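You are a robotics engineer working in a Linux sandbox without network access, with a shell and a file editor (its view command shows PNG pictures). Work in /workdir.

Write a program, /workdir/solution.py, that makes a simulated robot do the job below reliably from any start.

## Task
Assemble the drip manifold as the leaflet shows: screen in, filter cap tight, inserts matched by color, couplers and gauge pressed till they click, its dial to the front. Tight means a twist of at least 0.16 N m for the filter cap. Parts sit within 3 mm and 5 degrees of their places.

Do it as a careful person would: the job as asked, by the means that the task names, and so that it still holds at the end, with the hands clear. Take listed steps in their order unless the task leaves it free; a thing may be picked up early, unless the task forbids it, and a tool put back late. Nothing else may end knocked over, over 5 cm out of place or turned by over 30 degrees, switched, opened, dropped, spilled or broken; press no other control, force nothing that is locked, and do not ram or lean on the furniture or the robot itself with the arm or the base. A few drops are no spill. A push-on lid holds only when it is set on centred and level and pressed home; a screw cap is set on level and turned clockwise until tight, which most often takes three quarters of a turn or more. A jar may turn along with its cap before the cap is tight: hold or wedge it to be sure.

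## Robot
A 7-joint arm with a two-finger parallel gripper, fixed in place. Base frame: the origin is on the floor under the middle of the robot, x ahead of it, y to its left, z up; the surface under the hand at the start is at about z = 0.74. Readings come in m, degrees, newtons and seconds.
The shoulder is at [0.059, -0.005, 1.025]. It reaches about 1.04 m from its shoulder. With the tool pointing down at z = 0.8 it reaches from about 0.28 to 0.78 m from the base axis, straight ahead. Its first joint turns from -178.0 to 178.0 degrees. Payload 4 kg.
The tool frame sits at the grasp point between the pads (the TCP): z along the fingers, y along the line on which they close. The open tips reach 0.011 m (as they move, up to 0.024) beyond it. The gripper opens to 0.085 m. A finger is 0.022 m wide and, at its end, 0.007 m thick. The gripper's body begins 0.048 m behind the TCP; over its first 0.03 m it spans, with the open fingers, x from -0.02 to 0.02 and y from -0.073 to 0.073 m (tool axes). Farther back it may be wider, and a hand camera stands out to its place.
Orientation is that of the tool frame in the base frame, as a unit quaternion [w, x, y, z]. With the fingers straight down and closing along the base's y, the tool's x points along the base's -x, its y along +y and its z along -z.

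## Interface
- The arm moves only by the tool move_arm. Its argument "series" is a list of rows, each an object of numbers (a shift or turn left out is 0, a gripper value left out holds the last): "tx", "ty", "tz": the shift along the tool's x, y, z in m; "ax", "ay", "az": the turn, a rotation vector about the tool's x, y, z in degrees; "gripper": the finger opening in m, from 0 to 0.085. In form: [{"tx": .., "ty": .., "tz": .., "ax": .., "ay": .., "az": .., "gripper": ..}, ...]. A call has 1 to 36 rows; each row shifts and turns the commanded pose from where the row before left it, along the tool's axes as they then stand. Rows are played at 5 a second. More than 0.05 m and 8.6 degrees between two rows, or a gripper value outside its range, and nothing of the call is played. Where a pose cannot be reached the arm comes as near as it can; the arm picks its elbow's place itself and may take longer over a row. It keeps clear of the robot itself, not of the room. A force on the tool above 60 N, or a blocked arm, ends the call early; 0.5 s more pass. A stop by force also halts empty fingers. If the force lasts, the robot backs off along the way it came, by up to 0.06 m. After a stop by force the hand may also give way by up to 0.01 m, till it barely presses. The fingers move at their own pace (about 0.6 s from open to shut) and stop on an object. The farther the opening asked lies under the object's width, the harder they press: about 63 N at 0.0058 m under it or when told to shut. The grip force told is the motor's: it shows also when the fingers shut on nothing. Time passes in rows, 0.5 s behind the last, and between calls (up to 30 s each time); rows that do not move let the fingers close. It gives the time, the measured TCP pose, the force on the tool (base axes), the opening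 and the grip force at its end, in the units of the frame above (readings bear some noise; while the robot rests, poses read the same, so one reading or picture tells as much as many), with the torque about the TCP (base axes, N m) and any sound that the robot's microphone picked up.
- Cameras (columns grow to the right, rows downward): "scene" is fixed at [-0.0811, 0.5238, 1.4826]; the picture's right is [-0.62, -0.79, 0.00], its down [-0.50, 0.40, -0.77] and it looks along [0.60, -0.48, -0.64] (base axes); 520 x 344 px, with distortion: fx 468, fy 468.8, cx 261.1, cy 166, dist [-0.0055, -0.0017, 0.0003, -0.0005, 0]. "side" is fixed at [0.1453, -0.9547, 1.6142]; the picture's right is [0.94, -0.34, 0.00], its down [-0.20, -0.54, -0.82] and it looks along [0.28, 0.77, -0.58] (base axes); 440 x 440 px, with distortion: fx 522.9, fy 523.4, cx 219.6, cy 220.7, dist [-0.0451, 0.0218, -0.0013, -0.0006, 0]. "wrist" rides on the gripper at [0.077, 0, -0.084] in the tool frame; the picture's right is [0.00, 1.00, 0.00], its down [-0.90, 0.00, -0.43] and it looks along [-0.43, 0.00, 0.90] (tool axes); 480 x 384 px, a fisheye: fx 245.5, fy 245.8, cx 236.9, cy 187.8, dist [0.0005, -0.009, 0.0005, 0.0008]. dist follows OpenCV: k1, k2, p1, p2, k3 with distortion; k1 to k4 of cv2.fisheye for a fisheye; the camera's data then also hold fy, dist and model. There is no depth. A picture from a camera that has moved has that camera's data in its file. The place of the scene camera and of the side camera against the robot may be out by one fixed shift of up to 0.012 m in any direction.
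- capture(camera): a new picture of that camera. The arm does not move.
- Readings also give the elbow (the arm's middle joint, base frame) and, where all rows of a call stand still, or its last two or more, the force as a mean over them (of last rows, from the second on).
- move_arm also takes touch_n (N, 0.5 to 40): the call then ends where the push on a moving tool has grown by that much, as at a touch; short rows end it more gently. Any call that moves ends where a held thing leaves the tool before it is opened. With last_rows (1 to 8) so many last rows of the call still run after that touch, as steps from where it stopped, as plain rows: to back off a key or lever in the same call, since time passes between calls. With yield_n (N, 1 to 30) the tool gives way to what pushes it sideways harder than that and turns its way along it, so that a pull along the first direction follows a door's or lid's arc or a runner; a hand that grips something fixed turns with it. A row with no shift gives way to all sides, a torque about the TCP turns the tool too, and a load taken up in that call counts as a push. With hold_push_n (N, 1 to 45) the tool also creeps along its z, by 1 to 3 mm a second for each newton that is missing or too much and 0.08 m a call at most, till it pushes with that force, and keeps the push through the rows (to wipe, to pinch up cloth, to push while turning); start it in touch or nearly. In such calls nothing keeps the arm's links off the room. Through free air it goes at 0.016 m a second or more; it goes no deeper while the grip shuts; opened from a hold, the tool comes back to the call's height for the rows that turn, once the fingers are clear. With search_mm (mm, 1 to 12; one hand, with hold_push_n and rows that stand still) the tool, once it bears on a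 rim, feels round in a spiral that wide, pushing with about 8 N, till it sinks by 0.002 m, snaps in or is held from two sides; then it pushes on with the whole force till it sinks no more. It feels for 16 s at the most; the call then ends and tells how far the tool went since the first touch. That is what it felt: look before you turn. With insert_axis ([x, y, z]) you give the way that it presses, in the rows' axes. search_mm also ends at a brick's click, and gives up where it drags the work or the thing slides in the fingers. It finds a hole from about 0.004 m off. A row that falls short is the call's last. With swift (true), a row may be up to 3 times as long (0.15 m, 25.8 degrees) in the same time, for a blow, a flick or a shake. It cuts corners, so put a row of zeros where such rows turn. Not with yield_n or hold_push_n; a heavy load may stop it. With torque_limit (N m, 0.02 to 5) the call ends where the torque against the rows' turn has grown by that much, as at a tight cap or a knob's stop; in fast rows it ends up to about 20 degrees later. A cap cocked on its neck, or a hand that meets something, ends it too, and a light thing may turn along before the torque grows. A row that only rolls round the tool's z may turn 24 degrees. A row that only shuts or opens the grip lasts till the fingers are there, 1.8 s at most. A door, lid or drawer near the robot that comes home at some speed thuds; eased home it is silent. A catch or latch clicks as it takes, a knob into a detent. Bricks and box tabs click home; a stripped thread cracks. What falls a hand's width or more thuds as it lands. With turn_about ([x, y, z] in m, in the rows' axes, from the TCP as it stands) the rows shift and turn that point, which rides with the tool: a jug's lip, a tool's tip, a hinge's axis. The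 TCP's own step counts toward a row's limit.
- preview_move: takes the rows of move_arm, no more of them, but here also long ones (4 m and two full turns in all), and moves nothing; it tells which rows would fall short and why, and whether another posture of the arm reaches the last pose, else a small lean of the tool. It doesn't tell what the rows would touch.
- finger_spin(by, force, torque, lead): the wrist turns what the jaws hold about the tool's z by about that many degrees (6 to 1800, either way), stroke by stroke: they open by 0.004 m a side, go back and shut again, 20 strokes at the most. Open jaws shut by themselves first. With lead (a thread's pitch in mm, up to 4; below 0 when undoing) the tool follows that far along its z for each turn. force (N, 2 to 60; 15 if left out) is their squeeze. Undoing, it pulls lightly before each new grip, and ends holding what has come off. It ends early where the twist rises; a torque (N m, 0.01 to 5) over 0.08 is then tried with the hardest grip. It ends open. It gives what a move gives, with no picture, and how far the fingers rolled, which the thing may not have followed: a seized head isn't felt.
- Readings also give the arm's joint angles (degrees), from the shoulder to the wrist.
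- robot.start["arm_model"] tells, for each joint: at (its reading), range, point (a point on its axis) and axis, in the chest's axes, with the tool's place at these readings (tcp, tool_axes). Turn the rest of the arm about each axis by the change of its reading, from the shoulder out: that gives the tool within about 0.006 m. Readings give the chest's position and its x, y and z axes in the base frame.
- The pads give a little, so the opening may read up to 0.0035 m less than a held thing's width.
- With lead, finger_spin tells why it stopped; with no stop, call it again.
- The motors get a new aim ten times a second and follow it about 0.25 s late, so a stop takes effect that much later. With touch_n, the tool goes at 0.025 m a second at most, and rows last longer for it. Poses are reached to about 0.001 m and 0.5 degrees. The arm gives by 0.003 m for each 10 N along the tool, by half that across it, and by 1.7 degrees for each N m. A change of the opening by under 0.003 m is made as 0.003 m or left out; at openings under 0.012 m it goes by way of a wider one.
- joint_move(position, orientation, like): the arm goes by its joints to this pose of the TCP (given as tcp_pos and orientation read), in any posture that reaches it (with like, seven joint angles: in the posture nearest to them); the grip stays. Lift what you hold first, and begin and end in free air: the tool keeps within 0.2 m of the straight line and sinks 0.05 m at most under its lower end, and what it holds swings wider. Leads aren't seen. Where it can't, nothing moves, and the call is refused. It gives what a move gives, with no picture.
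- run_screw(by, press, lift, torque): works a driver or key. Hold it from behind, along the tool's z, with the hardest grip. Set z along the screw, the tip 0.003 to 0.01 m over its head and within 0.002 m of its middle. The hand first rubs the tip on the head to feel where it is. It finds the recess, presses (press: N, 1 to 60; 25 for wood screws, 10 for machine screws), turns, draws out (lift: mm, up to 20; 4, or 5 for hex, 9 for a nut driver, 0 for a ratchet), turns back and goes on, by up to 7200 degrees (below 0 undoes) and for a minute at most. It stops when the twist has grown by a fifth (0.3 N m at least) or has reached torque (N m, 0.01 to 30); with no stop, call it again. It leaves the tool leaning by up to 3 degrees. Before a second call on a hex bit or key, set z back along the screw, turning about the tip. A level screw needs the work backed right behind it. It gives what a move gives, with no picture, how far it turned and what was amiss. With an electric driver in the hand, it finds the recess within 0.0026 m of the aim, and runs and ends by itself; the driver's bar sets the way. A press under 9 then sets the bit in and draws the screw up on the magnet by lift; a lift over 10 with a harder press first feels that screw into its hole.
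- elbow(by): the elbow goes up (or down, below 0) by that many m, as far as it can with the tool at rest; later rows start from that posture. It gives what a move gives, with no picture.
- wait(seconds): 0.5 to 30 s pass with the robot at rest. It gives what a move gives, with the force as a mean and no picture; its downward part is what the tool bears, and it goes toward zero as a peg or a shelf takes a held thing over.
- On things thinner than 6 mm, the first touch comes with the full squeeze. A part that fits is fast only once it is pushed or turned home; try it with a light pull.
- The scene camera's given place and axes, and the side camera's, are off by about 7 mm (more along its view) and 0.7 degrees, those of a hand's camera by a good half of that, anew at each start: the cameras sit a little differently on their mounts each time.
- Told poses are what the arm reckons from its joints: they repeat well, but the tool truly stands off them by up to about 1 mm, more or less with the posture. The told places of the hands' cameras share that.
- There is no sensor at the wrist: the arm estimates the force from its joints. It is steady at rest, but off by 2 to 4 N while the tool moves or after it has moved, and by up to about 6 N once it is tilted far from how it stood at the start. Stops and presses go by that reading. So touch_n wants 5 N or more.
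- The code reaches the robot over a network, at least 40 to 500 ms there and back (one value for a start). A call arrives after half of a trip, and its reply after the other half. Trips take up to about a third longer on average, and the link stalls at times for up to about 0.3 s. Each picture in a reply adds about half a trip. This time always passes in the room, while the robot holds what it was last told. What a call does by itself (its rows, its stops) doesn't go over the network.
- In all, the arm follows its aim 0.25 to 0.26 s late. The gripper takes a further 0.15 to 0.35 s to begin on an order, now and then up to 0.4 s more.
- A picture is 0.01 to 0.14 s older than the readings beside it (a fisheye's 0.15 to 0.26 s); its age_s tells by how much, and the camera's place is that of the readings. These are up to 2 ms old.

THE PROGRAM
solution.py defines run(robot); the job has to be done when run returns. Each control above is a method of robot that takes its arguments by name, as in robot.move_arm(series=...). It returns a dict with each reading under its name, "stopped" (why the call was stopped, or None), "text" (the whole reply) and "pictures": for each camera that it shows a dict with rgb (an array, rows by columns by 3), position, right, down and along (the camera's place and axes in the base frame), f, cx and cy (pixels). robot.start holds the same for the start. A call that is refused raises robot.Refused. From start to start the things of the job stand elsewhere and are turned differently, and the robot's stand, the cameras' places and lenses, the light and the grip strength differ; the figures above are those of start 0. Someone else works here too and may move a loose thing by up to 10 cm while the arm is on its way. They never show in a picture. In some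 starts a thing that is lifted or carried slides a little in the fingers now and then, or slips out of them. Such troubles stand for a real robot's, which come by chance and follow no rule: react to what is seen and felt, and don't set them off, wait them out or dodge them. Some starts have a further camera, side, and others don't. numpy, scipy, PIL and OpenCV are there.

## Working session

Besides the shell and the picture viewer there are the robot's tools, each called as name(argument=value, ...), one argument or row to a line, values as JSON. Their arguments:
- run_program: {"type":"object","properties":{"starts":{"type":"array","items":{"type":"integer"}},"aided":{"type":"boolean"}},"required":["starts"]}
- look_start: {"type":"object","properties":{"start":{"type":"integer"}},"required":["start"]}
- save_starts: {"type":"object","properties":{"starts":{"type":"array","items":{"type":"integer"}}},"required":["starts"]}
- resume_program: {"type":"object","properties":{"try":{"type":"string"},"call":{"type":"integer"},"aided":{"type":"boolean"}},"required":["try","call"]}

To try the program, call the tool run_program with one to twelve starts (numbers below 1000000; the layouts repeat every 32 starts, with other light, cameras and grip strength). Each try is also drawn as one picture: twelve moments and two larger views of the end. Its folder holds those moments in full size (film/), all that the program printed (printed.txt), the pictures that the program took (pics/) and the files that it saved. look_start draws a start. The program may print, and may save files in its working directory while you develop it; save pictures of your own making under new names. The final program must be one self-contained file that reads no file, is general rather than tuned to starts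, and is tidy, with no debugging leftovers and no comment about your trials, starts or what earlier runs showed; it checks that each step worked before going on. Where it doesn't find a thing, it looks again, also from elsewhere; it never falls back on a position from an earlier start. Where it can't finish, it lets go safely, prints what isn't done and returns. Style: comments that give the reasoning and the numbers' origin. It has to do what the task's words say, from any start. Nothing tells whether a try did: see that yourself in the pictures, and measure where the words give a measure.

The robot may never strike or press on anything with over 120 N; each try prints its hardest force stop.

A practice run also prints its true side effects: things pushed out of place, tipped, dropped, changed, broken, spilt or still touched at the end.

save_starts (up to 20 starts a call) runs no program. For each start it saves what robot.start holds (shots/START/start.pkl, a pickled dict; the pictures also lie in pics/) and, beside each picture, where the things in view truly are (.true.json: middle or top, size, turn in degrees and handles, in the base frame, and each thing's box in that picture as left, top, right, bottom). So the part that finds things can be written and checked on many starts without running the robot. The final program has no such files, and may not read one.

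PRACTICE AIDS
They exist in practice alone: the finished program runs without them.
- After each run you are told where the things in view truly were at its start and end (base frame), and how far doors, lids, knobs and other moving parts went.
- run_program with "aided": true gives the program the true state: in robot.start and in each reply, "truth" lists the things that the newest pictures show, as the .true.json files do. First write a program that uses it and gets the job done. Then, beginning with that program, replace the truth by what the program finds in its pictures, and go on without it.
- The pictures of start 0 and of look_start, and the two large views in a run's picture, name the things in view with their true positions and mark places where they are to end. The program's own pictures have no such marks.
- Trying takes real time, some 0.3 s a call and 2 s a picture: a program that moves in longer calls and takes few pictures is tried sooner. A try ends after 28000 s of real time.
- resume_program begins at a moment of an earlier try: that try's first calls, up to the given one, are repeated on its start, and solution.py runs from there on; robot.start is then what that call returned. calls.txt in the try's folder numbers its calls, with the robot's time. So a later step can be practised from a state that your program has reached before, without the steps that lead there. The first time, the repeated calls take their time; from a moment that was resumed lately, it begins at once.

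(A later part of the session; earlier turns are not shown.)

View /workdir/m246402.png

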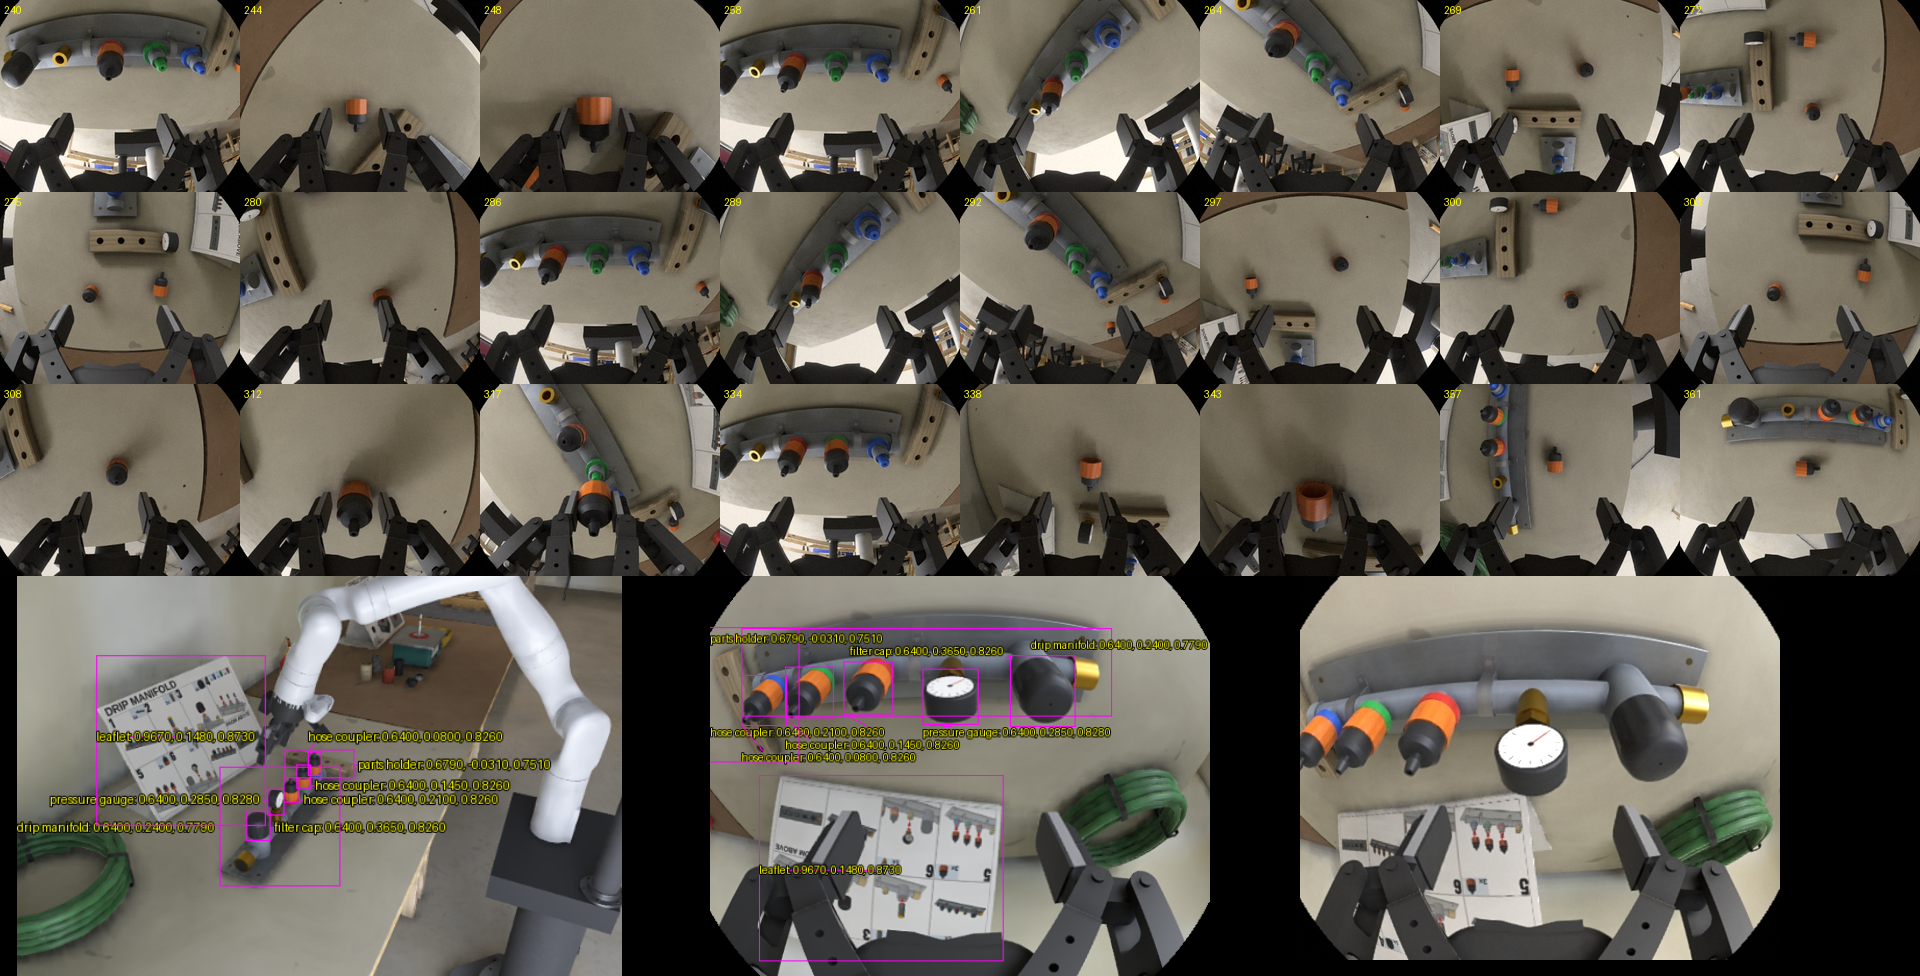

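```bash
cd /workdir && md5sum solution.py final_solution.py && python3 -m py_compile solution.py && wc -l solution.py && grep -nE "open\(|np\.load|pickle|imread|imwrite|truth|\.save\(" solution.py; grep -nE "^(import|from) " solution.py; ls -dt */ | head
```

```text
cad0ddcbf7f07c8766a20d570f6e4c17  solution.py
cad0ddcbf7f07c8766a20d570f6e4c17  final_solution.py
1678 solution.py
8:import copy
9:import functools
10:import itertools
11:import math
13:import cv2
14:import numpy as np
15:from scipy.spatial.transform import Rotation
__pycache__/
runs/
shots/
exp/
view/
src/
pics/
start0/
```

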